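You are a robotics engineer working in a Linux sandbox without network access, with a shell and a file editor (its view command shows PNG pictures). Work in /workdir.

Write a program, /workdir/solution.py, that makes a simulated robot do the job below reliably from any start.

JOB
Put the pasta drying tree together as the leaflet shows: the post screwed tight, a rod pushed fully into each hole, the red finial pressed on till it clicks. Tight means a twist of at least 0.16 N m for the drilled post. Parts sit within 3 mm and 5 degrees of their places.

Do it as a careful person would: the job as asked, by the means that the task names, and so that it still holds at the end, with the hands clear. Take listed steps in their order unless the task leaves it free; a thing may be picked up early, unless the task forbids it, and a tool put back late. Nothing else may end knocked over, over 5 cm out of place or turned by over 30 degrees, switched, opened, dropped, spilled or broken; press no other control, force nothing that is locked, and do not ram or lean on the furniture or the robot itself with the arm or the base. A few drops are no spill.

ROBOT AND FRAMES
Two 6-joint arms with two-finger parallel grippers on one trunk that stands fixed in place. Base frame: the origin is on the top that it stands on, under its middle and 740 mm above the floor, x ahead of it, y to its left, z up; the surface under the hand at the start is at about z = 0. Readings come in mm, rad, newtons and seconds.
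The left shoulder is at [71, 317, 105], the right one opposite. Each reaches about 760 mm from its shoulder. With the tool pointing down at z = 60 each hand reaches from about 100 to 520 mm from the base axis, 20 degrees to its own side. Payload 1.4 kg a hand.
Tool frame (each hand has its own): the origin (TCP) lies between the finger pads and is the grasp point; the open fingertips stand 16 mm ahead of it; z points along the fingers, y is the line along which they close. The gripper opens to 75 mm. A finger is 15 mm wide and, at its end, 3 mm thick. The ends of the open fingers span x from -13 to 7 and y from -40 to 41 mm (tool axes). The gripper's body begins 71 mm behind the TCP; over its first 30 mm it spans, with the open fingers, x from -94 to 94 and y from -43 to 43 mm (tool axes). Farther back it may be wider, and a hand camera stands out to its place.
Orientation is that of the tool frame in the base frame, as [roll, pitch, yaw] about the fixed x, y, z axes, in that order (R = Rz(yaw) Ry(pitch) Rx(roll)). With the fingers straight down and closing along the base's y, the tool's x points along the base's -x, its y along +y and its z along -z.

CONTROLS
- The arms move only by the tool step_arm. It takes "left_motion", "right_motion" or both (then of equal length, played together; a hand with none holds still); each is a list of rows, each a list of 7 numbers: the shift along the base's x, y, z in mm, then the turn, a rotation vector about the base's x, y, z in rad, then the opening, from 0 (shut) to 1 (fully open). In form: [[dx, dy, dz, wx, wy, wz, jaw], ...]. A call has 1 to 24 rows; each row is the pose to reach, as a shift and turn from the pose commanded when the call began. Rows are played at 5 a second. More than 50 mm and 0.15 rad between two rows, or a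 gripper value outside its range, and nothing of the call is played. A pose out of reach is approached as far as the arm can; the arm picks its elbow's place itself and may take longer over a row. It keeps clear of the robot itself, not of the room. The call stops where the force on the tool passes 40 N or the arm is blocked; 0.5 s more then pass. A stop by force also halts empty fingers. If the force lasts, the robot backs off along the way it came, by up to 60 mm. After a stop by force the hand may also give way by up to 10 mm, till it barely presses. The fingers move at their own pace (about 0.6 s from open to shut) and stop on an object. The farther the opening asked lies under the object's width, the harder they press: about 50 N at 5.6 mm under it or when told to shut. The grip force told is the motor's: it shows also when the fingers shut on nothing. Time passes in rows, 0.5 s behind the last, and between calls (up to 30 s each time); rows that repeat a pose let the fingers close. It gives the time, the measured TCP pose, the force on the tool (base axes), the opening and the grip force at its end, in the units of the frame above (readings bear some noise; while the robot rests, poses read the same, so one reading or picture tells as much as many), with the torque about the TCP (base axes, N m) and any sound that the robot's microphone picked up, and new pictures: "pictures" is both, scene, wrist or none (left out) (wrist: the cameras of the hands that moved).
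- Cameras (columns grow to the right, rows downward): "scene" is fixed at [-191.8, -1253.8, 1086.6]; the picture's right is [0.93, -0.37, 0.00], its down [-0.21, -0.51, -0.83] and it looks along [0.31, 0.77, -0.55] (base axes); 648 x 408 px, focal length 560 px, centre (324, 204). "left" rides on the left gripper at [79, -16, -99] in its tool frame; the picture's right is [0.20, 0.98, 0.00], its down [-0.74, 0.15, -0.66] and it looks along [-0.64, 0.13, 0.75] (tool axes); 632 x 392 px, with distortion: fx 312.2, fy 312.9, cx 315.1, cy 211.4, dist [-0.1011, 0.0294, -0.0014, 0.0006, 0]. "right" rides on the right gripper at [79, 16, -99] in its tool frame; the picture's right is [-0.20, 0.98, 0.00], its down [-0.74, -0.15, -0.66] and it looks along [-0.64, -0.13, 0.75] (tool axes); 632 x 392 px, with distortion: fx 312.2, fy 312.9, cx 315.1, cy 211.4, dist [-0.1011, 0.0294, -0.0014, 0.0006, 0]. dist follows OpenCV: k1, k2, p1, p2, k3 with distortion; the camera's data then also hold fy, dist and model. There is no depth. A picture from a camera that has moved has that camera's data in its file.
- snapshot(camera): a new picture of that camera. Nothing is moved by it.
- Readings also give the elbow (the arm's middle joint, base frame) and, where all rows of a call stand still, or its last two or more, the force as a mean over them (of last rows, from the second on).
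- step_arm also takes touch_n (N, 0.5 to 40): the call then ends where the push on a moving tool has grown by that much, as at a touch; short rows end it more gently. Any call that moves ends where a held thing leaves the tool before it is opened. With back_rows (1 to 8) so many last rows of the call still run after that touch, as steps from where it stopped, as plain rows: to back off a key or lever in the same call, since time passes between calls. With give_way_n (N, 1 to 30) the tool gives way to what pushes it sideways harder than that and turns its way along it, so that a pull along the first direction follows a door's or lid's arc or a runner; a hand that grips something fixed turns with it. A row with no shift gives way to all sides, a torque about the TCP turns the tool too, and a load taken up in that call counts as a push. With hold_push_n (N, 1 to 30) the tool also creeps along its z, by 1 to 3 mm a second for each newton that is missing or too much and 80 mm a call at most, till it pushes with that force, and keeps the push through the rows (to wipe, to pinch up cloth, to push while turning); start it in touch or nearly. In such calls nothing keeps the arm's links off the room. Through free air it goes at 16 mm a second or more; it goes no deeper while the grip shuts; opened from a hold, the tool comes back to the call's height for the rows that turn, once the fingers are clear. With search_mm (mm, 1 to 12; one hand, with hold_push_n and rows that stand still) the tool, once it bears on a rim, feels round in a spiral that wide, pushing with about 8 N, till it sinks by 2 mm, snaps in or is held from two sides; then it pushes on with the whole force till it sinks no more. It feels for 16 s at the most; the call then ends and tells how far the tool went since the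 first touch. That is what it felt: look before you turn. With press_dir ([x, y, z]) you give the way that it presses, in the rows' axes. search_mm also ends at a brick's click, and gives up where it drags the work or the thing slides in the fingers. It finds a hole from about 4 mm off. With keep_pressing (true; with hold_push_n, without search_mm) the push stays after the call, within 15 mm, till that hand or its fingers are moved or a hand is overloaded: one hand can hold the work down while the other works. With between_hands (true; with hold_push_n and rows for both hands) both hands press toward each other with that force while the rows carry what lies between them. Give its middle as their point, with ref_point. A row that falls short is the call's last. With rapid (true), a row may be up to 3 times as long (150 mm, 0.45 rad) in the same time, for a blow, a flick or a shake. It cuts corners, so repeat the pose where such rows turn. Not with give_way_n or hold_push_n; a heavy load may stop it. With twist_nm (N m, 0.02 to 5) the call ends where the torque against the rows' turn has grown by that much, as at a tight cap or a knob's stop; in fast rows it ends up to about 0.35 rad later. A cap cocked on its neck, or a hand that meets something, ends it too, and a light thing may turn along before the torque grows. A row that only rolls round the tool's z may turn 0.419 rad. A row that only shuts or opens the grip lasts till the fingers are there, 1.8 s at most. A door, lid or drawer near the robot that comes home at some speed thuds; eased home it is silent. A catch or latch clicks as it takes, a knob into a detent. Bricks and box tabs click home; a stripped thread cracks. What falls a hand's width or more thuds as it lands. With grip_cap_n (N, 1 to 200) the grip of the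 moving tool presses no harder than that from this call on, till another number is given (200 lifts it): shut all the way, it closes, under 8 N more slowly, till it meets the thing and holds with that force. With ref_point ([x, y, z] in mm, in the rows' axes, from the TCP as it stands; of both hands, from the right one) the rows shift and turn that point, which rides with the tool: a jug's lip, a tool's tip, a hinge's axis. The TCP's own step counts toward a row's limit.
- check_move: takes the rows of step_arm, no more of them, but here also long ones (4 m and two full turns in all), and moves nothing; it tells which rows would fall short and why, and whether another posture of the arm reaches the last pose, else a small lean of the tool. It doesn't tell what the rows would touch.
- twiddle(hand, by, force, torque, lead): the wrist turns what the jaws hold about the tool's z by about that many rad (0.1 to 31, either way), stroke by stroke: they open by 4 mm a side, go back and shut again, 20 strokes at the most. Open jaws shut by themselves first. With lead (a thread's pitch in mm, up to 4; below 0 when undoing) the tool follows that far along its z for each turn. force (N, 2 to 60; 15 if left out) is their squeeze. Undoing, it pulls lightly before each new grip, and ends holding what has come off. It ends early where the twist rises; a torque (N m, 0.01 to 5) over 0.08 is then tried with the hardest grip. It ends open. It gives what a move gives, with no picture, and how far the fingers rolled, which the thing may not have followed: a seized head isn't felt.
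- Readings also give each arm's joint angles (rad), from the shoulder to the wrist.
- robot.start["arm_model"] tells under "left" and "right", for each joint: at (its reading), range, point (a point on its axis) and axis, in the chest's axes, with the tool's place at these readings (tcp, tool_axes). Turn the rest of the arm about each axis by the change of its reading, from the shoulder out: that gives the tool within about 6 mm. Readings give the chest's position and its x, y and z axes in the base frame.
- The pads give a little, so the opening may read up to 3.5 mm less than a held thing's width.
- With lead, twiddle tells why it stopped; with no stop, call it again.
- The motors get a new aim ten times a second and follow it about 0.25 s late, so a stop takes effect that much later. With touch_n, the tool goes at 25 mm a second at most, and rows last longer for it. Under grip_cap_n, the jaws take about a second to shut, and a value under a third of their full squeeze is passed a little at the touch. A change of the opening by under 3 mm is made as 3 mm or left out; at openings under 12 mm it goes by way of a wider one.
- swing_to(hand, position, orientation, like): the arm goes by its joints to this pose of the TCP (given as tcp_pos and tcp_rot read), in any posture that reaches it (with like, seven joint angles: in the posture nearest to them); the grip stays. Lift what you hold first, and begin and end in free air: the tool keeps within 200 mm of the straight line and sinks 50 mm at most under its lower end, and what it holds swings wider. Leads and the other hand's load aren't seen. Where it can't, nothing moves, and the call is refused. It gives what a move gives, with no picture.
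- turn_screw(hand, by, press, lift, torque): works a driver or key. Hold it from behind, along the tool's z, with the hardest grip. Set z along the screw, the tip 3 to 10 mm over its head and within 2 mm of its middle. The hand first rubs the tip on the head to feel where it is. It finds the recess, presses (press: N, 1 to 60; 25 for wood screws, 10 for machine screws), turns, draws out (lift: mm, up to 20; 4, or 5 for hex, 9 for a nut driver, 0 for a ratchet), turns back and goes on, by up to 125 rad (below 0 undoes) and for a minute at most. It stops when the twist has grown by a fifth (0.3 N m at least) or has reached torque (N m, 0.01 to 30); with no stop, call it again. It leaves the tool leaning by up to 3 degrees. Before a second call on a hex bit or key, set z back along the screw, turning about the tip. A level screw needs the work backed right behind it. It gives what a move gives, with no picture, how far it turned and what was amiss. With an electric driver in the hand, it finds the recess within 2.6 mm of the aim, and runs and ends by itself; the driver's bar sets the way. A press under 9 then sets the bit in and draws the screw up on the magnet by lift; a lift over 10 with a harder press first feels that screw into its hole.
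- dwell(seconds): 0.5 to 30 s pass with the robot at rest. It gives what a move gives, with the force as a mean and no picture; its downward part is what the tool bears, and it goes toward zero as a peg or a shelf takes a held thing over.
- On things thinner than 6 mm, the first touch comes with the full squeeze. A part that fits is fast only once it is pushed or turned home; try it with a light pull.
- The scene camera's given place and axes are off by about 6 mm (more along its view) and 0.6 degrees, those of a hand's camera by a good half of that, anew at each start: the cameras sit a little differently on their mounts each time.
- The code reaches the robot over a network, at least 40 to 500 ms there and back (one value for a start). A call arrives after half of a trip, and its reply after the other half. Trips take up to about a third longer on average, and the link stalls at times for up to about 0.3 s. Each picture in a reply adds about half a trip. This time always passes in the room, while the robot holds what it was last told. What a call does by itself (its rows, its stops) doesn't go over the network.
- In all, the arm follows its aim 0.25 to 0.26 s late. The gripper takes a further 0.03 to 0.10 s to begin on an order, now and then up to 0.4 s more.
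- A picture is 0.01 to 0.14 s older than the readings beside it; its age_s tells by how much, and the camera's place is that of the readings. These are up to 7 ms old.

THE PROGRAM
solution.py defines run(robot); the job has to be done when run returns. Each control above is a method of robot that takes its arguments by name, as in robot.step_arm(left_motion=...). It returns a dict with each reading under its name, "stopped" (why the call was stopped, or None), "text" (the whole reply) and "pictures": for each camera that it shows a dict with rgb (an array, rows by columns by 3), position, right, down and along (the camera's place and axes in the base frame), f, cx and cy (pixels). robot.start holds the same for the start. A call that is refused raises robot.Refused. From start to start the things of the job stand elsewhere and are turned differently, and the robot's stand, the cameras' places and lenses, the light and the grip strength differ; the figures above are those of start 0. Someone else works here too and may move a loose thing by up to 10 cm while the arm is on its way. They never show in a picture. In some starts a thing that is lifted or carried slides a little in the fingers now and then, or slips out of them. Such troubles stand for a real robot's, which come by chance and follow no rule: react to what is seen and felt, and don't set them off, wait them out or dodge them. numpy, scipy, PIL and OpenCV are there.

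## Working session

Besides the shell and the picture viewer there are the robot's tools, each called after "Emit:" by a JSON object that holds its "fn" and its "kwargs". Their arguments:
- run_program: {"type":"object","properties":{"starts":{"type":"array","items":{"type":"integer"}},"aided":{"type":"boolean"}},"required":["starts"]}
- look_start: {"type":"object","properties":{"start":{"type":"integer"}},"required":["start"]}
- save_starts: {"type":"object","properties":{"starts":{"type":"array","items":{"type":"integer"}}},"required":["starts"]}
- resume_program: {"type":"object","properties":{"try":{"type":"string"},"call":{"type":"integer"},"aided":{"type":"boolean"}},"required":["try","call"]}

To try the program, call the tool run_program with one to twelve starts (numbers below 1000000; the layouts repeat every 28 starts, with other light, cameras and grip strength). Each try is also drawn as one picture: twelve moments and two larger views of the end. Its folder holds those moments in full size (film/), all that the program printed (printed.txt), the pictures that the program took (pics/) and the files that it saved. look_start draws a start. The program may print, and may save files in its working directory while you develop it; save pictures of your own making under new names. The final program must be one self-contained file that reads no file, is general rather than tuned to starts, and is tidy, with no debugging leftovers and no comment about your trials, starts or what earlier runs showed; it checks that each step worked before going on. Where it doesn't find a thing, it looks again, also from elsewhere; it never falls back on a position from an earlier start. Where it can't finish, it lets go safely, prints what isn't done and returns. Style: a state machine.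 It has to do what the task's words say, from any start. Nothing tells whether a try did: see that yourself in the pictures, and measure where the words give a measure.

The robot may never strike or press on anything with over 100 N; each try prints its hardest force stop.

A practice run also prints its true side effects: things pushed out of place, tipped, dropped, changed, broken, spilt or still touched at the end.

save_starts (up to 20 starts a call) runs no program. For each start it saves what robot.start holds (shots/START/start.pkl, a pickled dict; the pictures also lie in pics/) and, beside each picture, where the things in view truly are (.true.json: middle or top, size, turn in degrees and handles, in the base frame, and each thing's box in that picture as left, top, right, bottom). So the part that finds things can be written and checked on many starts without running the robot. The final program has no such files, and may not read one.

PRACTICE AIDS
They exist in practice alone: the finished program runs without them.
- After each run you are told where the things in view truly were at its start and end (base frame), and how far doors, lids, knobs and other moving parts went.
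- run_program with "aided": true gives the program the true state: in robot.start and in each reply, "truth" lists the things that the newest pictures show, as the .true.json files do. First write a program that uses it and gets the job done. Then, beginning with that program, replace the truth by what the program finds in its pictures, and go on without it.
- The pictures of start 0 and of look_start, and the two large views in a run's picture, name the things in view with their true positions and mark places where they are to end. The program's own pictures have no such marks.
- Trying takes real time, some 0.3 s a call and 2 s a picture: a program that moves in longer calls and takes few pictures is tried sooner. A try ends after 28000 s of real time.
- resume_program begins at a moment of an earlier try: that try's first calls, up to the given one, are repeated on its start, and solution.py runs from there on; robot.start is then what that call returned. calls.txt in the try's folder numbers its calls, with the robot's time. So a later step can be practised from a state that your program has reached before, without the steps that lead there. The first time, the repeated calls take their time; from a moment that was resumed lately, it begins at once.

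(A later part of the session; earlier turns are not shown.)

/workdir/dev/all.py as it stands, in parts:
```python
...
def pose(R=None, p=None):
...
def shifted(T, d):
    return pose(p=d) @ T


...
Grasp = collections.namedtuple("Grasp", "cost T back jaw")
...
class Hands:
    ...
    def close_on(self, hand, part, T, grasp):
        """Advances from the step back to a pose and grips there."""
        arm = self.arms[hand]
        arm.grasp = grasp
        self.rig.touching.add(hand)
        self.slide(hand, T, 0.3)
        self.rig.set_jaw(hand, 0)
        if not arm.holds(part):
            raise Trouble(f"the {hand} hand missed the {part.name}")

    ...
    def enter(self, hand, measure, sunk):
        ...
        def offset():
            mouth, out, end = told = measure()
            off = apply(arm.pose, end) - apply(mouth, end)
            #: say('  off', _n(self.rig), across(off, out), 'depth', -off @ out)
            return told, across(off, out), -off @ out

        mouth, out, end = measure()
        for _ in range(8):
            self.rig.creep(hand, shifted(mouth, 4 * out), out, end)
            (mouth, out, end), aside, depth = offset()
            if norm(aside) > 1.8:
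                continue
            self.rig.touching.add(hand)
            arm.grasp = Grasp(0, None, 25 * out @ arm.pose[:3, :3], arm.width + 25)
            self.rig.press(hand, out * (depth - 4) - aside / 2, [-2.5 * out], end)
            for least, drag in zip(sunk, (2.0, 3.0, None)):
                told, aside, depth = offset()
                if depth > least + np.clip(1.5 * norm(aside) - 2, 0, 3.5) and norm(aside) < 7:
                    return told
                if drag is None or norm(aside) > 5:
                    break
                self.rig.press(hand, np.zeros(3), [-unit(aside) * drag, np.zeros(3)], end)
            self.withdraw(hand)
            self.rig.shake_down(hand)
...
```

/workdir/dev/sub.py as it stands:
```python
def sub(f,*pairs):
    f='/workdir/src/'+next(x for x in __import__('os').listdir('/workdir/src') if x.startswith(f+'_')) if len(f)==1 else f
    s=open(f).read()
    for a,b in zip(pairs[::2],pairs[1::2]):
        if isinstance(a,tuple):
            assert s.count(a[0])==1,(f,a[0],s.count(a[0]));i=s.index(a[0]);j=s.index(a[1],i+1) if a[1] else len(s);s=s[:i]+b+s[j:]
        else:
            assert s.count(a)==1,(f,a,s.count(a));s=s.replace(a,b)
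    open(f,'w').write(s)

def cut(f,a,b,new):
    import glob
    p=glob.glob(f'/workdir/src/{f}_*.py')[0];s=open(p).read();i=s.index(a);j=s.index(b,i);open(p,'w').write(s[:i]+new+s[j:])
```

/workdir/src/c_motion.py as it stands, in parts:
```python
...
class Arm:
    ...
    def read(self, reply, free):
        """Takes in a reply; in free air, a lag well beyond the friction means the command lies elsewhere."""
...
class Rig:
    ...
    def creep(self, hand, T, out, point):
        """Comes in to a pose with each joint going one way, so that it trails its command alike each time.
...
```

```bash
cd /workdir && cat > /tmp/e2.py <<'EOF'
exec(open('dev/sub.py').read())
sub('g', '''            self.rig.creep(hand, shifted(mouth, 4 * out), out, end)
''', '''            arm.grasp = Grasp(0, None, 25 * out @ arm.pose[:3, :3], arm.width + 25)
            self.rig.creep(hand, shifted(mouth, 4 * out), out, end)
''', '''            self.rig.touching.add(hand)
            arm.grasp = Grasp(0, None, 25 * out @ arm.pose[:3, :3], arm.width + 25)
''', '''            self.rig.touching.add(hand)
''')
EOF
python3 /tmp/e2.py && python3 build.py dev/job.py 6000 V=2 && cat dev/guard.py && cat o
```

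```text
def _guard(seconds):
    import os, signal, sys, threading, traceback
    def late(*a):
        raise KeyboardInterrupt('watchdog')
    try:
        signal.signal(signal.SIGALRM, late); signal.alarm(int(seconds))
    except Exception as e:
        print('no alarm', e)
    def kill():
        print('WATCHDOG kill')
        for f in sys._current_frames().values(): print(''.join(traceback.format_stack(f)))
        sys.stdout.flush(); os._exit(1)
    t = threading.Timer(seconds + 60, kill); t.daemon = True; t.start()
#!/bin/bash
# o [run] : compact log; state lines are folded
cd /workdir; n=${1:-$(ls runs | tail -1 | cut -d_ -f1)}
for r in runs/${n}*; do echo "== $r"; (grep -v "Warning\|^  \|^Trouble" $r/printed.txt | head -30; cat $r/out.txt) 2>/dev/null | sed 's/\. / /g; s/\.0\b//g; s/  */ /g; s/np.float64//g; s/\[ /[/g; s/ \]/]/g' | tr -d "'," | awk '/^>/{last=$0; if($2=="check_rod"||$2=="screw_post"||$2=="survey")print; next} /^ off/{o=o" "$3","$4","$5":"$7; k=$2; next} {if(o!=""){print " off" k o; o=""} print} END{print o; print last}' | cut -c1-${W:-260}; done; date
```

Emit:
{"fn": "run_program", "kwargs": {"starts": [12,19,16], "aided": true}}

```text
start 12: the program ran to its end; ended at 2192 s after 1047 calls; force stops 0; side effects: none; picture: runs/033_start12/film.png
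truly, at the start (base frame, mm): pasta tree foot middle [250.0, 204.0, 20.0], turned 43.0 degrees; beech rod middle [313.0, 433.0, 24.0], turned 24.0 degrees; beech rod middle [295.0, 474.0, 24.0], turned 24.0 degrees; beech rod middle [276.0, 515.0, 24.0], turned 24.0 degrees; beech rod middle [257.0, 556.0, 24.0], turned 24.0 degrees; beech rod middle [239.0, 597.0, 24.0], turned 24.0 degrees; beech rod middle [254.0, -86.0, 24.0], turned -2.0 degrees; beech rod middle [252.0, -131.0, 24.0], turned -2.0 degrees; beech rod middle [250.0, -176.0, 24.0], turned -2.0 degrees; beech rod middle [249.0, -221.0, 24.0], turned -2.0 degrees; drilled post middle [299.0, -21.0, 35.0], turned -92.0 degrees; red finial middle [285.0, 665.0, 26.0], turned -153.0 degrees; yellow t-shirt middle [498.0, 199.0, 32.0], its own corners (two of the hem, then the upper outer ends) [[419.0, 195.0, 1.0], [491.0, 203.0, 1.0], [547.0, 101.0, 1.0], [443.0, 276.0, 1.0]], the middle of its top edge [582.0, 177.0, 5.0], 21% lying open; right rod board middle [292.0, -117.0, 18.0], turned -92.0 degrees; pasta tree leaflet middle [575.0, -134.0, 133.0], turned -90.0 degrees; left rod board middle [309.0, 540.0, 12.0], turned -66.0 degrees
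truly, at the end (base frame, mm): pasta tree foot middle [317.0, 172.0, 20.0], turned 81.0 degrees; beech rod middle [390.0, 183.0, 172.0], turned -172.0 degrees; beech rod middle [367.0, 227.0, 190.0], turned -132.0 degrees; beech rod middle [271.0, 231.0, 226.0], turned 128.0 degrees; beech rod middle [244.0, 188.0, 244.0], turned 168.0 degrees; beech rod middle [288.0, 104.0, 279.0], turned -113.0 degrees; drilled post middle [317.0, 172.0, 168.0], turned 16.0 degrees; red finial middle [317.0, 172.0, 317.0], turned 9.0 degrees; left rod board middle [309.0, 538.0, 12.0], turned -65.0 degrees; yellow t-shirt middle [499.0, 202.0, 31.0], its own corners (two of the hem, then the upper outer ends) [[426.0, 200.0, 1.0], [492.0, 203.0, 1.0], [547.0, 101.0, 1.0], [445.0, 279.0, 1.0]], the middle of its top edge [582.0, 177.0, 5.0], 20% lying open; right rod board middle [293.0, -112.0, 18.0], turned -92.0 degrees
Trouble: the rod doesn't find its seat.
Trouble: the rod doesn't find its seat.
Trouble: the rod stands out.
Trouble: the tree isn't where it was.
The tree is put together.

start 19: the program ran to its end; ended at 1808 s after 962 calls; force stops 0; side effects: none; picture: runs/033_start19/film.png
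truly, at the start (base frame, mm): pasta tree foot middle [334.0, 206.0, 20.0], turned -97.0 degrees; beech rod middle [310.0, 357.0, 24.0], turned 3.0 degrees; beech rod middle [307.0, 402.0, 24.0], turned 3.0 degrees; beech rod middle [305.0, 447.0, 24.0], turned 3.0 degrees; beech rod middle [302.0, 492.0, 24.0], turned 3.0 degrees; beech rod middle [300.0, 537.0, 24.0], turned 3.0 degrees; beech rod middle [286.0, -136.0, 24.0], turned -13.0 degrees; beech rod middle [276.0, -180.0, 24.0], turned -13.0 degrees; beech rod middle [266.0, -224.0, 24.0], turned -13.0 degrees; beech rod middle [257.0, -268.0, 24.0], turned -13.0 degrees; drilled post middle [343.0, -81.0, 35.0], turned -103.0 degrees; red finial middle [371.0, 691.0, 18.0], turned -21.0 degrees; right rod board middle [319.0, -173.0, 18.0], turned -103.0 degrees; left rod board middle [344.0, 459.0, 12.0], turned -87.0 degrees; yellow t-shirt middle [548.0, 149.0, 32.0], its own corners (two of the hem, then the upper outer ends) [[469.0, 145.0, 1.0], [541.0, 153.0, 1.0], [597.0, 51.0, 1.0], [493.0, 226.0, 1.0]], the middle of its top edge [632.0, 127.0, 5.0], 21% lying open; pasta tree leaflet middle [638.0, -223.0, 133.0], turned -89.0 degrees
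truly, at the end (base frame, mm): pasta tree foot middle [332.0, 159.0, 20.0], turned -50.0 degrees; beech rod middle [350.0, 87.0, 136.0], turned 104.0 degrees; beech rod middle [406.0, 167.0, 172.0], turned -174.0 degrees; beech rod middle [385.0, 211.0, 190.0], turned -135.0 degrees; beech rod middle [338.0, 233.0, 208.0], turned -94.0 degrees; beech rod middle [291.0, 221.0, 226.0], turned 124.0 degrees; beech rod middle [261.0, 180.0, 244.0], turned 164.0 degrees; beech rod middle [264.0, 130.0, 261.0], turned -156.0 degrees; beech rod middle [301.0, 92.0, 280.0], turned -115.0 degrees; drilled post middle [332.0, 159.0, 168.0], turned 14.0 degrees; red finial middle [332.0, 159.0, 317.0], turned 50.0 degrees; left rod board middle [344.0, 457.0, 12.0], turned -86.0 degrees; right rod board middle [318.0, -175.0, 18.0], turned -102.0 degrees
Trouble: the tree isn't where it was.
Trouble: the rod stands out.
Trouble: the tree isn't where it was.
The tree is put together.

start 16: the program ran to its end; ended at 1766 s after 916 calls; force stops 0; side effects: none; picture: runs/033_start16/film.png
truly, at the start (base frame, mm): pasta tree foot middle [302.0, -85.0, 20.0], turned -51.0 degrees; beech rod middle [256.0, 148.0, 24.0], turned -9.0 degrees; beech rod middle [263.0, 192.0, 24.0], turned -9.0 degrees; beech rod middle [270.0, 237.0, 24.0], turned -9.0 degrees; beech rod middle [414.0, 327.0, 14.0], turned 85.0 degrees; beech rod middle [284.0, 326.0, 24.0], turned -9.0 degrees; beech rod middle [299.0, -337.0, 24.0], turned -1.0 degrees; beech rod middle [298.0, -382.0, 24.0], turned -1.0 degrees; beech rod middle [396.0, -429.0, 21.0], turned -2.0 degrees; beech rod middle [297.0, -472.0, 24.0], turned -1.0 degrees; drilled post middle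 [344.0, -271.0, 35.0], turned -91.0 degrees; left rod board middle [311.0, 240.0, 12.0], turned -99.0 degrees; right rod board middle [338.0, -367.0, 18.0], turned -91.0 degrees; pasta tree leaflet middle [629.0, -413.0, 133.0], turned -90.0 degrees; yellow t-shirt middle [548.0, -51.0, 32.0], its own corners (two of the hem, then the upper outer ends) [[469.0, -55.0, 1.0], [541.0, -47.0, 1.0], [597.0, -149.0, 1.0], [493.0, 26.0, 1.0]], the middle of its top edge [632.0, -73.0, 5.0], 21% lying open
truly, at the end (base frame, mm): pasta tree foot middle [325.0, -110.0, 20.0], turned -125.0 degrees; beech rod middle [317.0, -184.0, 190.0], turned -96.0 degrees; beech rod middle [396.0, -131.0, 226.0], turned -16.0 degrees; beech rod middle [393.0, -81.0, 244.0], turned 23.0 degrees; beech rod middle [356.0, -55.0, 30.0], turned -47.0 degrees; beech rod middle [357.0, -43.0, 262.0], turned 64.0 degrees; beech rod middle [264.0, -68.0, 136.0], turned -35.0 degrees; beech rod middle [251.0, -116.0, 154.0], turned 5.0 degrees; beech rod middle [366.0, -172.0, 208.0], turned -57.0 degrees; beech rod middle [275.0, -165.0, 172.0], turned 47.0 degrees; drilled post middle [325.0, -110.0, 168.0], turned -125.0 degrees; red finial middle [561.0, 188.0, 18.0], turned -112.0 degrees; right rod board middle [339.0, -364.0, 18.0], turned -91.0 degrees; left rod board middle [312.0, 238.0, 12.0], turned -99.0 degrees; pasta tree leaflet middle [629.0, -413.0, 133.0], turned -90.0 degrees
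Trouble: the rod stands out.
Trouble: the left hand missed the rod.
Trouble: the rod stands out.
Trouble: the left hand missed the rod.
Trouble: the rod isn't seen in its hole.
Trouble: the rod isn't seen in its hole.
Trouble: the rod stands out.
Trouble: the left hand missed the rod.
Not done: 1 rods aren't in; the finial isn't pressed on.
```

```bash
cd /workdir && ./o | grep -v "^ stroke\|^ left \|^ plan\|^ screwed\|^> check" | cut -c1-230
```

```text
== runs/033_start12
The tree is put together.
 found True True 9 [3090 3588]
> survey 54 t65 r87
 post True [252.2 202.8 52.2] [253.7 204.4 20.2] [250 204 20] [248 204 200]
 post False [253.2 205.2 38.6] [252.9 204.3 20] [250 204 20] [248 205 187]
 off73 [-0,0.9,-0]:-2.55
 post False [253.8 203.6 25.3] [253.3 203.4 20] [249 203 20] [249 203 173]
 off76 [0.4,0.2,-0]:10.75
 grain -3 0.21 0.18 0.78
 grain 1 0.28 0.28 0.75
> screw_post 187 t375 r460
 off264 [-1.9,0.1,1.3]:-4.23 [-0.6,0,-2.1]:-3.62 [0.7,-0,-0.1]:-4.17 [0.1,-0,0.3]:3.3
 push 8:5 11:6 14:7 17:9 20:12 20:17 20:21 20:25 20:28 20:31 20:32 23:32 26:31
 rod 283 0 needed 20 of 28.72 proud [0.8 1.6] 0.9 [(0.3)]
 off320 [1.5,-0.1,0.9]:-6.62 [1.7,-0.1,0]:4.2
 push 8:4 17:4 20:4 23:4 26:14 26:21 26:22 29:26 29:28 32:32 32:34 35:37 35:41 35:45
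 rod 346 1 needed 26 of 29.63 proud [0 1.1] 0.9 [(-0.4)]
 off418 [-1.1,0,2.5]:-6.73 [-0.8,0,1.1]:-6.41 [0.3,-0,1.3]:-5.54 [0.3,-0,0.7]:-5.62 [0.4,-0,0.4]:-5.3 [1.5,-0,2]:-6.39 [0.6,-0,1.7]:-5.69 [-0.1,0,-4.6]:-2.96 [-0.7,-0,1.9]:-6.1 [-0.7,-0,3.4]:-5.93 [0.1,-0,3.4]:-5.28
 TROUBLE 418 the rod doesnt find its seat [(start_rod 2343) (enter 1812)]
 off500 [-1,0,1.1]:-6.39 [1.1,-0,0.9]:-4.88 [1.6,-0,0.7]:-4.25 [1.6,-0,0.7]:-4.48 [0.7,-0,1.9]:-5.93 [-0.3,0,1.3]:-5.69 [1.9,0,1.4]:-4.62 [2.1,0,1.3]:-4.48 [1.8,0,0.9]:-4.4 [0.3,0,-2.2]:-4.29 [1.9,0,-0.7]:-3.71 [0.3,-0,0.4]:-5.75 
 TROUBLE 500 the rod doesnt find its seat [(start_rod 2343) (enter 1812)]
 off543 [1.8,-0.1,0.3]:-4.22 [0.7,-0,3.7]:-5.78 [1.1,-0,-0.9]:-2.49 [0.8,-0,-0.7]:2.98
 push 8:4 23:6 26:10 26:13 26:16 29:22 29:26 29:28 32:32 32:32
 rod 561 2 needed 26 of 31.08 proud [0 1.6] 0.9 [(1)]
 off626 [-0.2,0,2.4]:-4.55 [0.4,-0,-0.2]:-3.46 [-0.3,0,0.3]:3.77
 push 8:4 23:21 23:29 23:32 23:32 26:32 29:32
 rod 642 3 needed 23 of 28.72 proud [0 9.7 3.4] 0.4 [(-0.4)]
 TROUBLE 642 the rod stands out []
 push 8:28 25:27 28:27 31:27 34:27 37:27 38:27
 rod 669 3 needed 28 of 28.72 proud [4.9 0.3 1] 0.4 [(0.5)]
 off705 [0.6,-0.1,1.4]:-4.85 [0.3,-0,0.3]:4.22
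 push 8:3 25:10 25:16 25:20 25:25 25:30 25:30 28:30 31:30
 rod 721 4 needed 25 of 28.72 proud [2 1.6] 0.9 [(-0.4)]
 off765 [-0.5,0.1,2.4]:-3.03 [0.6,-0.1,0.5]:-3.78 [-0.8,0.1,0.1]:3.7
 push 8:3 22:20 22:25 22:30 22:31 25:31 28:31
 rod 778 5 needed 22 of 28.72 proud [1.4 2] 0.9 [(0.7)]
 off816 [-0.7,0.1,0.3]:-5.33 [-0.2,0,0.6]:4.09
 push 8:3 19:5 22:5 25:14 25:19 25:25 25:31 25:32 28:32 31:31
 rod 833 6 needed 25 of 28.72 proud [0.6 -0.6] 0.9 [(0.3)]
 off870 [-0.7,0.1,-0.1]:-5.8 [-0.1,0,0.4]:2.95
 push 8:3 22:17 22:22 22:28 22:31 22:31 25:31 28:32 31:32
 fit 888 see_rod post 0.50/21 [6.9 -2.5 -2.7] foot 0.62/5 [7.9 -1.9 -2.7]
 TROUBLE 888 the tree isnt where it was [(check_rod 2417) (see_rod 2400)]
 rod 902 7 needed 22 of 28.25 proud [0 4.3 1.5] 0.4 [(0.3)]
 off952 [-2.3,0.1,-1.6]:-4.67 [0.5,-0,1]:-2.85 [-0.7,0,0.1]:4.21
 push 8:3 19:17 19:24 19:30 19:31 22:31 25:31
 rod 965 8 needed 19 of 28.72 proud [1.1 0.1] 0.9 [(0.1)]
 fit 974 see_tree post 0.64/21 [-7.5 10.5 0.8] foot 0.00/0 [-7.7 11.6 0.8]
 finial [290 666.4 21.3] tilt 0.95 [(nial [286 664 26] -153 0)]
 finial 0 [18 0.1 8.9] 0.99 ([317 172 168] 16 0) ([315 173 339] 8 2)
 finial 0 [18 0.1 8.9] 0.09 ([317 172 168] 16 0) ([317 173 334] 8 1)
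 off1022 [-0.1,1.8,-0]:-5.11
 finial 0 [18 0.1 8.9] 0.14 ([317 172 168] 16 0) ([318 171 333] 8 1)
 off1024 [-1.5,0.3,0]:-4.05
 finial 0 [18 0.1 8.9] 1.07 ([317 172 168] 16 0) ([317 172 319] 8 3)
 off1026 [-3.7,1.4,0]:10.51
 press 20.76 left [6 3 17.]
 gap [-0.4 0 0.9] [(post [317 172 168] 16 0) (nial [317 173 318] 8 0)]
 press lean 6.23 [-0.9 2 0.7] []
 press lean 9.13 [-1 1.7 1.2] []
 press lean 12.04 [-1.8 1.7 1.1] []
 press lean 14.94 [-1.1 1.7 0.6] [heard: snap]
 gap [-0.3 0.1 -0.3] [(post [317 172 168] 16 0) (nial [317 172 317] 9 0)]

> finish 1047 t2191 r3850
== runs/033_start16
Not done: 1 rods arent in; the finial isnt pressed on.
 found True True 9 [2589 5332]
> survey 54 t58 r83
 post True [293.6 -76.3 64.9] [297.8 -74.1 22.9] [302 -85 20] [298 -86 209]
 post False [298.9 -72 43.7] [298.5 -72.1 22.8] [302 -85 20] [301 -85 188]
 off73 [0.1,0.1,-0]:-4.95
 post False [299.4 -73.9 29.2] [299 -73.2 22.8] [302 -85 20] [301 -86 173]
 off76 [0.3,-0.7,-0]:9.64
> screw_post 199 t370 r464
 off233 [-0.3,-0,1.8]:-3.95 [-0.6,-0.1,0.6]:3.88
 push 8:5 11:8 14:10 17:15 17:19 17:23 17:26 17:30 17:33 20:33 23:33
 rod 250 0 needed 17 of 28.72 proud [0 1.] 0.9 [(0.2)]
 off291 [0.7,0.1,4.2]:-5.19 [-0.6,-0.1,1.2]:-4.41 [1.3,0.1,0.6]:4.06
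 push 8:4 14:4 17:17 17:20 17:21 20:21 23:22 26:23 29:34 29:34 32:34
 rod 311 1 needed 17 of 28.26 proud [0 1.8] 0.9 [(-0.6)]
 off353 [-1.6,-0.2,1.8]:-5.33 [1.2,0.2,-0.3]:-3.38 [-0.3,-0.1,0.7]:3.57
 push 8:4 14:5 17:5 20:6 23:12 23:15 23:18 26:28 26:32 26:32 29:32
 rod 371 2 needed 23 of 28.72 proud [0 2.2] 0.9 [(-0.3)]
 off415 [-3.7,-0.7,3.2]:-2.12 [-1.1,-0.2,-0.8]:-2.34 [-0.9,-0.2,0.3]:3.45
 push 8:2 20:3 23:16 23:17 26:17 29:19 32:20 35:27 35:31 35:31
 rod 437 3 needed 23 of 28.72 proud [0.7 1.4] 0.9 [(-0.2)]
 off480 [-0.9,-0.2,-0.8]:-4.47 [-2.6,-0.6,1.2]:2.7 [1.7,0.4,-0.2]:4.8
 push 8:3 20:3 23:3 26:4 29:17 29:18 32:19 35:21 38:29 38:32 38:32
 rod 506 4 needed 29 of 28.72 proud [0 2.7 2.1] 0.4 [(0.1)]
 off551 [-3.5,-1.3,0.6]:-2.82 [-0.7,-0.3,0.3]:-3.78 [0.5,0.2,0.6]:4.37
 push 8:4 26:8 26:10 29:20 29:24 29:25 32:27 35:29 38:31 38:32 38:32
 rod 576 5 needed 29 of 28.75 proud [0 2.2] 0.9 [(0)]
 off645 [1,0.4,0.9]:-5.86 [0.5,0.2,0.1]:3.28
 push 8:4 26:14 26:15 29:15 32:16 35:18 38:20 38:23 38:28 38:31 38:32 38:32
 rod 674 6 needed 26 of 28.3 proud [0 -0.7] 0.4 [(0.5)]
 off727 [-2.1,-0.9,3.2]:-3.79 [-0.9,-0.4,-0.1]:-3.8 [0.3,0.1,-0.1]:3.77
 push 8:4 23:9 23:12 26:19 26:21 29:23 32:25 35:26 38:29 38:32 38:33 38:33
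 rod 752 7 needed 23 of 28.72 proud [0 -0.8] 0.9 [(-0.6)]
 fit 779 hand_over rod 0.00/0 [0 0 0.]
 off801 [0.7,0.2,3.5]:-4.55 [1.4,0.5,0.1]:-3.1 [2.2,0.7,0.7]:1.56 [-1,-0.3,0.5]:2.82
 push 8:2 20:2 23:3 26:4 29:5 32:8 35:12 35:15 38:17 38:18
 rod 825 8 needed 35 of 28.51 proud [14.4 15.1] 0.4 []
 TROUBLE 825 the rod stands out []
 TROUBLE 833 the left hand missed the rod [(regrip_rod 2354) (g 2725) (close_on 1655)]
 rod 847 8 needed 35 of 28.72 proud [14.8 18] 0.9 []
 TROUBLE 847 the rod stands out []
 TROUBLE 855 the left hand missed the rod [(regrip_rod 2354) (g 2725) (close_on 1655)]
 TROUBLE 877 the rod isnt seen in its hole [(check_rod 2423)]
 TROUBLE 893 the rod isnt seen in its hole [(check_rod 2423)]
 rod 901 8 needed 35 of 28.51 proud [16.4 19] 0.9 []
 TROUBLE 901 the rod stands out []
 TROUBLE 909 the left hand missed the rod [(regrip_rod 2354) (g 2725) (close_on 1655)]

> give_up 916 t1766 r2841
== runs/033_start19
The tree is put together.
 found True True 9 [3437 4539]
> survey 54 t54 r77
 post True [324.1 212.6 58.9] [324.2 219.4 22.9] [334 206 20] [333 201 203]
 post False [322.8 218.3 44.3] [322.1 218.6 22.8] [334 206 20] [333 205 189]
 off73 [0.5,-0.3,-0]:-5.52
 post False [323.7 218.8 28.9] [325.5 218 22.9] [334 205 21] [333 205 173]
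 off76 [-1.9,0.8,0]:10.06
 grain 3 0.43 0.33 0.08
 grain 2 0.52 0.47 0.05
 grain 4 0.35 0.28 0.05
 grain 4 0.48 0.25 0.04
 grain 4 0.57 0.38 0.05
 grain 4 0.49 0.17 0.05
 grain 11 0.54 0.24 0.06
 grain -19 0.38 0.02 0.06
 grain 0 0.28 0.28 0.05
 grain 3 0.29 0.22 0.06
 grain 84 0.18 0.16 0.1
 grain 85 0.36 0.26 0.13
 grain 78 0.24 0 0.17
> screw_post 257 t461 r807
 off308 [0.3,-0,-1.9]:-3.79 [-2.3,0.1,-2.2]:-4.4 [0.9,-0,0.3]:-3.64 [-0.5,0,0.1]:3.83
 push 8:4 11:5 14:8 17:14 17:18 17:21 17:26 17:30 17:33 20:32 23:32
 rod 325 0 needed 17 of 29.94 proud [0 -0.4] 0.9 [(0.2)]
 off365 [2.3,-0.1,-1.8]:-4.37 [-0.8,0,1.1]:-6.47 [-0.2,0,0.2]:3.06
 push 8:4 14:8 14:9 17:16 17:21 17:25 17:30 17:32 20:32 23:32
 rod 381 1 needed 17 of 29.78 proud [0.1 1.2] 0.9 [(0.2)]
 off423 [0.8,-0,2]:-6.41 [0.5,-0,-0.3]:-3.56 [-0.2,0,0.5]:2.99
 push 8:3 14:3 17:4 20:6 23:10 23:13 26:22 26:23 29:26 29:27 32:32 32:32
 rod 443 2 needed 23 of 31.05 proud [0 1.7] 0.9 [(0.4)]
 fit 462 see_tree post 0.68/38 [-2 -0.1 0.5] foot 0.00/0 [-1.8 -0 0.5]
 fit 462 see_tree post 0.45/15 [16.1 -7.1 2.5] foot 0.00/0 [15.5 -8 2.5]
 TROUBLE 462 the tree isnt where it was [(turn_tree 2260) (shift_tree 1984) (see_tree 1908) (see_tree 1905)]
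 off507 [0.3,-0,0.2]:-3.68 [1,-0.1,0.6]:3.14
 push 8:4 20:5 23:18 23:20 26:28 26:34 26:34 29:34
 rod 522 3 needed 23 of 28.72 proud [0 2.5] 0.9 [(-0)]
 off557 [0,-0,0.5]:-3.95 [-0.6,0.1,-0.1]:5.37
 push 8:3 20:3 23:4 26:4 29:20 29:22 32:31 32:32 35:32
 rod 579 4 needed 29 of 28.72 proud [0 3.7 2.7] 0.4 [(0.3)]
 TROUBLE 579 the rod stands out []
 push 8:29 31:29 34:29 37:29 38:29
 rod 604 4 needed 34 of 28.42 proud [3 2.2 1.8] 0.4 [(0.3)]
 off639 [-1.2,0.1,0]:-4.81 [-0.7,0.1,-0.1]:3.79
 push 8:4 31:18 31:19 34:33 34:35 37:38 37:41 38:51
 fit 662 see_rod post 0.43/21 [2.8 3.8 3.8] foot 0.33/5 [3.2 4.3 3.8]
 TROUBLE 662 the tree isnt where it was [(check_rod 2417) (see_rod 2400)]
 rod 674 5 needed 31 of 28.72 proud [0 1.1] 0.9 [(-0.2)]
 off725 [2,-0.2,-0.3]:-4.52 [-0.2,0,2.2]:-4.31 [0,-0,0.]:-3.46 [-0.1,0,-0.2]:2.58
 push 8:3 28:19 28:20 31:21 34:31 34:33 37:35 38:39 38:41 38:45
 rod 748 6 needed 28 of 28.72 proud [0 -0.2] 0.9 [(-0.2)]
 off801 [-2.9,0.2,-1]:-3.73 [-0.4,0,-0.6]:-4.39 [-1.2,0.1,0.5]:2.36
 push 8:5 25:19 25:21 28:33 28:32 31:33
 rod 814 7 needed 25 of 28.72 proud [0 0.5] 0.9 [(0.7)]
 off868 [3.9,-0.1,0.4]:-5.12 [0,-0,1.]:-5.3 [-0.9,0,0.3]:3.7
 push 8:4 22:14 22:17 25:22 25:28 25:33 25:33 28:33
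 rod 882 8 needed 22 of 28.72 proud [0 1.3] 0.9 [(0.1)]
 finial [338.5 702.7 16.6] tilt 64.25 [(nial [371 691 18] -21 64)]
 finial 0 [15.2 0.5 11.1] 1.92 ([332 159 168] 14 0) ([330 166 338] 49 2)
 finial 0 [15.2 0.5 11.1] 0.31 ([332 159 168] 14 0) ([331 159 332] 49 2)
 off940 [-0.1,-0.4,0]:-3.9
 finial 0 [15.2 0.5 11.1] 0.32 ([332 159 168] 14 0) ([331 159 321] 49 2)
 off942 [1,-0.9,-0]:7.85
 press 20.8 left [6 3 17.]
 gap [0.3 0.7 0.8] [(post [332 159 168] 14 0) (nial [332 159 318] 50 0)]
 press lean 6.24 [-1.7 -0.9 -0.4] []
 press lean 9.15 [-2.4 -0.8 -0.5] []
 press lean 12.07 [-2 -0.6 -1.1] [heard: snap]
 gap [0.2 -0 0.5] [(post [332 159 168] 14 0) (nial [332 159 317] 50 0)]

> finish 962 t1808 r3027
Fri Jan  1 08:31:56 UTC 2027
```

View /workdir/runs/033_start16/film.png

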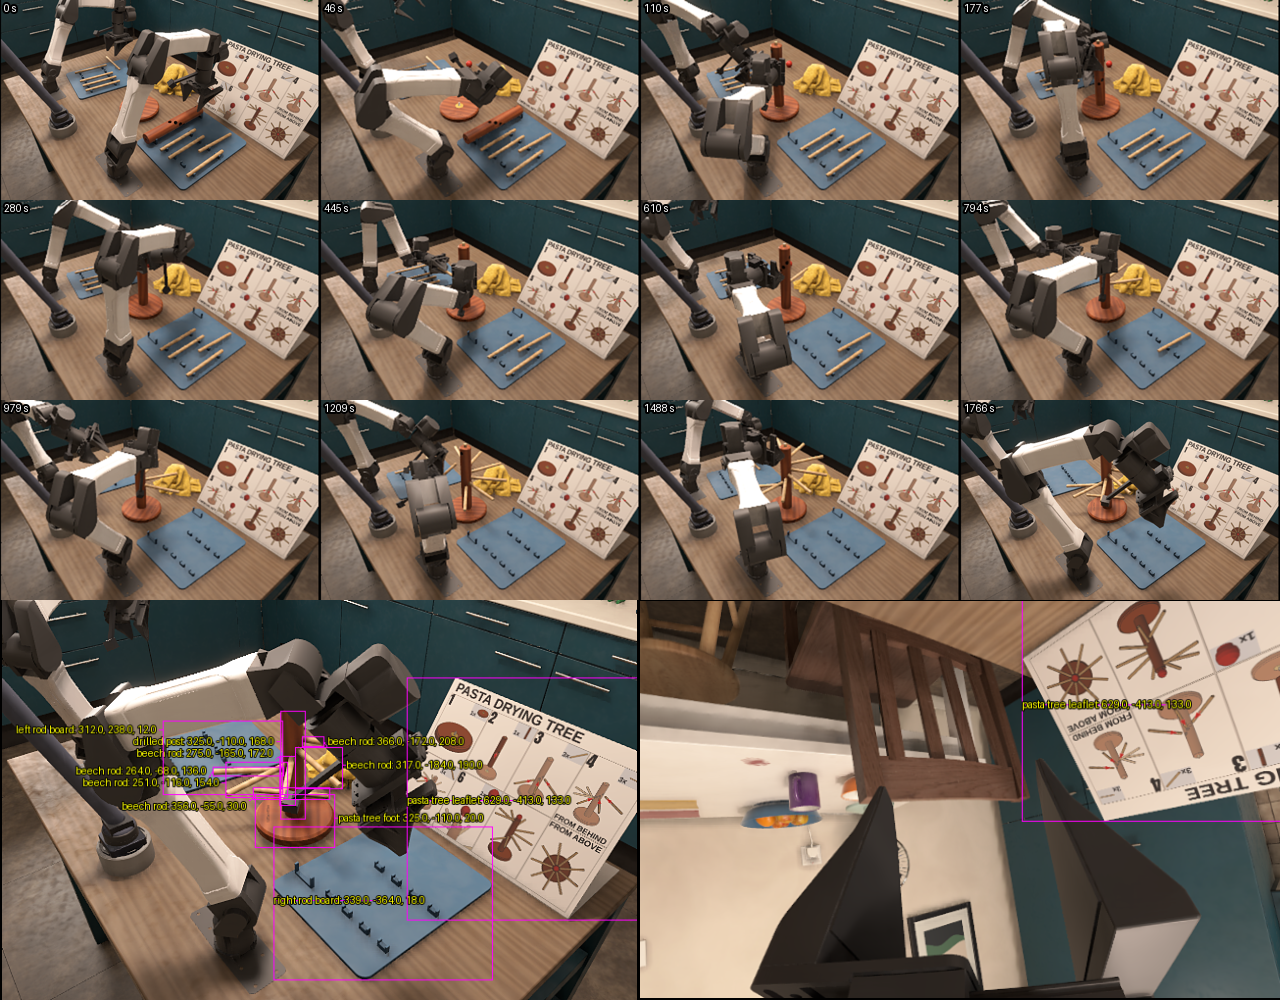

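```bash
cd /workdir && cat dev/off.py && ls runs/033_start16 | tr '\n' ' ' | cut -c1-2500 && grep -n "STIFFNESS\s*=\|def stiction" -A6 src/b_model.py && grep -n "class ArmModel" -A26 src/b_model.py && grep -n "^POST_\|^HOLE\|^ROD_\|^FOOT_\|^COLLAR\|^BALL" src/e_vision.py
```

```text
import sys,glob,pickle,time,os
sys.path.insert(0,'/workdir')
exec(compile(''.join(open(f).read() for f in sorted(glob.glob('/workdir/src/[a-z]_*.py'))),'/workdir/dev/all.py','exec'))
open('/workdir/dev/all.py','w').write(''.join(open(f).read() for f in sorted(glob.glob('/workdir/src/[a-z]_*.py'))))
from mont import mont
np.set_printoptions(precision=1,suppress=True,linewidth=170)
def load_log(run,rgb=True):
    L=pickle.load(open(f'/workdir/runs/{run}/log.pkl','rb'))
    for c in('left','right','scene') if rgb else ():
        P=[r['pictures'][c] for _,_,r in L if c in r['pictures']];F=sorted(glob.glob(f'/workdir/runs/{run}/pics/*_{c}.png'),key=lambda f:int(os.path.basename(f).split('_')[0]))
        if len(P)!=len(F):print('pics mismatch',c,len(P),len(F))
        for p,f in zip(P[::-1],F[::-1]):p['rgb']=cv2.imread(f)[...,::-1]
    return L
class Replay:
    Refused=RuntimeError
    def __init__(s,L):s.L=L;s.i=0;s.start=L[0][2]
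    def __getattr__(s,k):
        def f(**a):
            s.i+=1;assert s.L[s.i][0]==k,(s.i,k,s.L[s.i][0]);return s.L[s.i][2]
        return f
def truth(L,upto=None):
    T={}
    for _,_,r in L[:upto]:
        for t in r.get('truth',[]):T[(t['name'],tuple(t.get('centre',[0])))]=t
    return list(T.values())
def show(v,pts=(),scale=1,crop=None,flip=True):
    im=cv2.resize(v.rgb[...,::-1],None,fx=scale,fy=scale,interpolation=cv2.INTER_CUBIC)
    for P,col in zip(pts,[(0,255,0),(255,0,255),(255,255,0),(0,255,255),(255,0,0)]*20):
        P=np.asarray(P);U=v.project(P) if P.shape[-1]==3 else P
        for u in U.reshape(-1,2):cv2.circle(im,tuple(np.round(((u+.5)*scale-.5)*16).astype(int)),12,col,-1,cv2.LINE_AA,4)
    if crop is not None:
        c,w=crop;u=(v.project(c)*scale).astype(int);im=cv2.getRectSubPix(im,(w,w),(float(u[0]),float(u[1])))
    return np.ascontiguousarray(im[::-1,::-1]) if flip else im
def surveyed(run):
    f=f'/workdir/dev/cache_{run}.pkl';L=load_log(run)
    rig=Rig(Replay(L));shots=survey(rig);views=[s[3] for s in shots]
    if not os.path.exists(f):
        D=calibrate({h:a.model for h,a in rig.arms.items()},shots)[1];pickle.dump(([v.camera for v in views],D),open(f,'wb'))
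    C,D=pickle.load(open(f,'rb'))
    for v,c in zip(views,C):v.place(c)
    return L,views,D
def align(A,B):
    A,B=np.array(A),np.array(B);R=Rotation.align_vectors(B-B.mean(0),A-A.mean(0))[0].as_matrix();return pose(R,B.mean(0)-R@A.mean(0))
exec(open('/workdir/dev/rec.py').read())
def kept(run,name):return thaw(open(glob.glob(f'/workdir/runs/{run}/*{name}.frz')[0],'rb').read())
def trace(run,h,a,b,cmd=None):
    L=load_log(run,False);C=pose_read(h,L[0][2]) if cmd is None else cmd
    for i,(n,A,r) in enumerate(L[:b+1]):
        if n!='step_arm':continue
        if h+'_motion' in A:m=np.array(A[h+'_motion'][-1]);C=pose(rot(m[3:6])@C[:3,:3],C[:3,3]+m[:3])
        if i>=a:
            q=joints_read(h,r);tau=jacobian(h,q).T@np.r_[np.array(r[h+'_force'])/1000,r[h+'_ft_torque']]
            print(i,len(A.get(h+'_motion',[])),'q',(q*1000).round().astype(int),'lag',((ik(h,C)-q)*1000).round().astype(int),'tau/K',(-tau/STIFFNESS*1000).round().astype(int),r[h+'_grip_width'],extra(r))
def refine_dims(sets,outline,names,about=(0,0,0),bright=0.,spread=[2,2,2,.01,.01,.02],rounds=4):
    G=globals();items=[[v,T] for V,T in sets for v in V]
    for it in range(rounds):
        H=np.diag([1/(0.1 if 'STEP' in n or 'TILT' in n else 3.)**2 for n in names]);g=np.zeros(len(names));res=[]
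        for v,T0 in items:
            v.doubt=0;f=fit([v],outline,T0,spread,(3,1.5,1),bright,about);T=f.T
            if f.count<20:continue
            P=lambda:moved_outline(T,outline(apply(inv(T),v.eye)));O=P();pts,nrm,off,w=edge_offsets(v,O,1.5,bright);i=cdist(pts,O[:,0]).argmin(1)
            cols=[]
            for n in names:
                G[n]+=1e-5;cols.append(((v.project(P()[i,0])-v.project(pts))*nrm).sum(1)/1e-5);G[n]-=1e-5
            s=((v.project(pts[:,None]+.05*T[:3,:3].T)-v.project(pts)[:,None])*nrm[:,None]).sum(-1)/.05;B=np.c_[s,np.cross(apply(inv(T),pts)-about,s)];A=np.array(cols).T
            w=w/(1+(off/.7)**2)**2/.5**2;Hb=np.linalg.inv(B.T@(w[:,None]*B)+np.diag(np.array(spread)**-2.));C=A.T@(w[:,None]*B)
            H+=A.T@(w[:,None]*A)-C@Hb@C.T;g+=A.T@(w*off)-C@Hb@(B.T@(w*off))*0;res+=list(abs(off))
        d=np.linalg.solve(H,g)
        for n,x in zip(names,d):G[n]+=0.7*x
    print('res',np.median(res),{n:(round(G[n]/(DEG if 'STEP' in n or 'TILT' in n else 1),2).item(),round(s,3).item()) for n,s in zip(names,np.sqrt(np.diag(np.linalg.inv(H))))})
class Fits:
    def __init__(s,run):s.L=load_log(run);s.F,s.VW=pickle.load(open(f'/workdir/runs/{run}/fits.pkl','rb'))
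    def view(s,tag,camera=None,doubt=.5):
        h,P,w,C,oq,ow=s.VW[tag];v=View(s.L[tag][2]['pictures'][h],C);v.tag=tag
        for hull in finger_hulls(w):v.hide(apply(P,hull),3)
        c,r=arm_spheres(OTHER[h],oq,ow);v.screens=list(np.c_[c[0],c[0],r]);v.doubt=doubt;v.place(C if camera is None else camera);return v
    def bodies(s,f):
        B=[]
        for name,T,sp,ab,vs,mv in f['pre']:
            B.append(Body({'rod':ROD,'foot':FOOT,'finial':FINIAL,'post':drilled(range(f['filled'],HOLES)),None:None}[name],T,sp,ab,[s.view(*v) for v in vs]))
        for b,p in zip(B,f['pre']):b.moved_by=[B[i] for i in p[5]]
        return B
    def true(s,tag,name):return [t for t in s.L[tag][2].get('truth',[]) if name in t['name'] and 'board' not in t['name']]
def draw(B,scale=1,crop=None):
    return [show(v,[moved_outline(b.T,b.part.outline(apply(inv(b.T),v.eye)))[:,0] for b in B if b.part],scale,crop,False) for c in B for v in c.views]
calls.txt cp_199_find_tree.frz cp_205_fetch_rod.frz cp_205_turn_tree.frz cp_210_pass_rod.frz cp_219_hold_post.frz cp_219_pass_rod.frz cp_225_start_rod.frz cp_233_push_rod.frz cp_248_check_rod.frz cp_250_turn_tree.frz cp_261_fetch_rod.frz cp_266_pass_rod.frz cp_275_hold_post.frz cp_275_pass_rod.frz cp_280_start_rod.frz cp_291_push_rod.frz cp_309_check_rod.frz cp_311_turn_tree.frz cp_322_fetch_rod.frz cp_327_pass_rod.frz cp_336_hold_post.frz cp_336_pass_rod.frz cp_343_start_rod.frz cp_353_push_rod.frz cp_369_check_rod.frz cp_371_turn_tree.frz cp_382_fetch_rod.frz cp_387_pass_rod.frz cp_397_hold_post.frz cp_397_pass_rod.frz cp_403_start_rod.frz cp_415_push_rod.frz cp_434_check_rod.frz cp_437_turn_tree.frz cp_449_fetch_rod.frz cp_454_pass_rod.frz cp_465_hold_post.frz cp_465_pass_rod.frz cp_469_start_rod.frz cp_480_push_rod.frz cp_502_check_rod.frz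 cp_506_turn_tree.frz cp_517_fetch_rod.frz cp_523_pass_rod.frz cp_534_hold_post.frz cp_534_pass_rod.frz cp_541_start_rod.frz cp_54_fetch_post.frz cp_551_push_rod.frz cp_574_check_rod.frz cp_576_turn_tree.frz cp_59_set_post.frz cp_604_find_tree.frz cp_609_fetch_rod.frz cp_609_turn_tree.frz cp_614_pass_rod.frz cp_623_pass_rod.frz cp_633_hold_post.frz cp_633_pass_rod.frz cp_637_start_rod.frz cp_645_push_rod.frz cp_670_check_rod.frz cp_674_turn_tree.frz cp_685_fetch_rod.frz cp_690_pass_rod.frz cp_699_pass_rod.frz cp_711_hold_post.frz cp_711_pass_rod.frz cp_717_start_rod.frz cp_727_push_rod.frz cp_750_check_rod.frz cp_752_turn_tree.frz cp_762_fetch_rod.frz cp_767_pass_rod.frz cp_776_pass_rod.frz cp_785_hold_post.frz cp_785_pass_rod.frz cp_789_start_rod.frz cp_78_screw_post.frz cp_801_push_rod.frz cp_821_check_rod.frz cp_825_hold_post.frz cp_829_regrip_rod.frz cp_833_recover.frz cp_840_find_tree.frz cp_845_check_rod.frz cp_847_hold_post.frz cp_851_regrip_rod.frz cp_855_recover.frz cp_862_find_tree.frz cp_867_check_rod.frz cp_877_recover.frz cp_879_find_tree.frz cp_883_check_rod.frz cp_893_recover.frz cp_895_find_tree.frz cp_899_check_rod.frz cp_901_hold_post.frz cp_905_regrip_rod.frz cp_909_give_up.frz cp_916_None.frz film film.png fits.pkl log.pkl out.txt pics printed.txt solution.py 
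8:STIFFNESS = np.array([80.0, 80, 80, 10, 10, 10])
9-STICTION = np.array([4.3, 2.8, 2.5, 3.0, 5.0, 7.0]) / 1000
10-STICTION_PER_NM = np.array([1.6, 1.6, 1.6, 7.0, 10.0, 10.0]) / 1000
11-FLEX = np.array([0.7, 0.7, 0.8, 5.7, 9.8, 9.8]) / 1000
12-BACKLASH = np.array([3.0, 0, 0, 0.9, 1.8, 0.8]) / 1000
13-FINGERTIP = np.array([5.5, 39.2, 16.0])
14-
--
34:def stiction(hand, q, load):
35-    """How far each joint trails its command, which grows with the torque on it."""
36-    return STICTION + STICTION_PER_NM * abs(own_weight(hand, q) + load)
37-
38-
39-class ArmModel:
40-    """Maps the motors' readings to the true joint angles and the true camera pose."""
39:class ArmModel:
40-    """Maps the motors' readings to the true joint angles and the true camera pose."""
41-
42-    def __init__(self, hand):
43-        self.hand = hand
44-        self.offset = np.zeros(6)
45-        self.mount = MOUNT[hand].copy()
46-
47-    def error(self, q, way, load=0.0):
48-        """True less read angles; way is each joint's last direction, load the outer torque on it."""
49-        torque = own_weight(self.hand, q) + load
50-        leaning = np.tanh(torque / [0.5, 0.3, 0.3, 0.05, 0.05, 0.05])
51-        return self.offset + FLEX * torque + BACKLASH * (leaning - way * (1 - abs(leaning))) - 0.0004 * way
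52-
53-
54-# ------------------------------------------------------------------ pictures
55-
56-FINGER_HULL = np.array([[6, 0, 17], [6, 3, 17], [-8, 0, 17], [-8, 3, 17], [-68, 0, -62], [-60, 22, -62],
57-                        [-26, 0, -72], [-26, 28, -72], [-15, 31, -56], [-14, 0, -52]], float)
58-RAIL_HULL = np.array([[x, y, z] for x in (-68, -22) for y in (-72, 72) for z in (-57, -100)], float)
59-
60-
61-def finger_hulls(width):
62-    return [(FINGER_HULL + [0, width / 2, 0]) * [1, s, 1] for s in (-1, 1)] + [RAIL_HULL]
63-
64-
65-class View:
7:FOOT_RADIUS, FOOT_HEIGHT, FOOT_BEVEL, WASHER_RADIUS, STUD_LENGTH, THREAD_LENGTH = 85.0, 24.0, 5.0, 17.0, 16.0, 5.0
8:POST_RADIUS, POST_LENGTH, POST_BEVEL, PEG_LENGTH = 21.0, 275.0, 2.0, 12.0
9:HOLES, HOLE_RADIUS, HOLE_DEPTH, FIRST_HOLE, HOLE_RISE, HOLE_STEP = 9, 6.9, 32.0, 112.0, 18.0, 40 * DEG
10:ROD_RADIUS, ROD_LENGTH = 6.0, 170.0
12:BALL_RADIUS, BALL_TOP, COLLAR_RADIUS, COLLAR_END, BORE_RADIUS = 17.8, 16.5, 12.0, 18.5, 7.0
137:POST_SIDES = Part("post", lambda eye: side_outline(eye, POST_RADIUS, 20, POST_LENGTH - 20, 40), POST.solid)
139:ROD_SIDES = Part("rod", lambda eye: side_outline(eye, ROD_RADIUS, -60, 60, 16), ROD.solid, 1.0)
140:BALL = Part("finial", ball_outline)
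```

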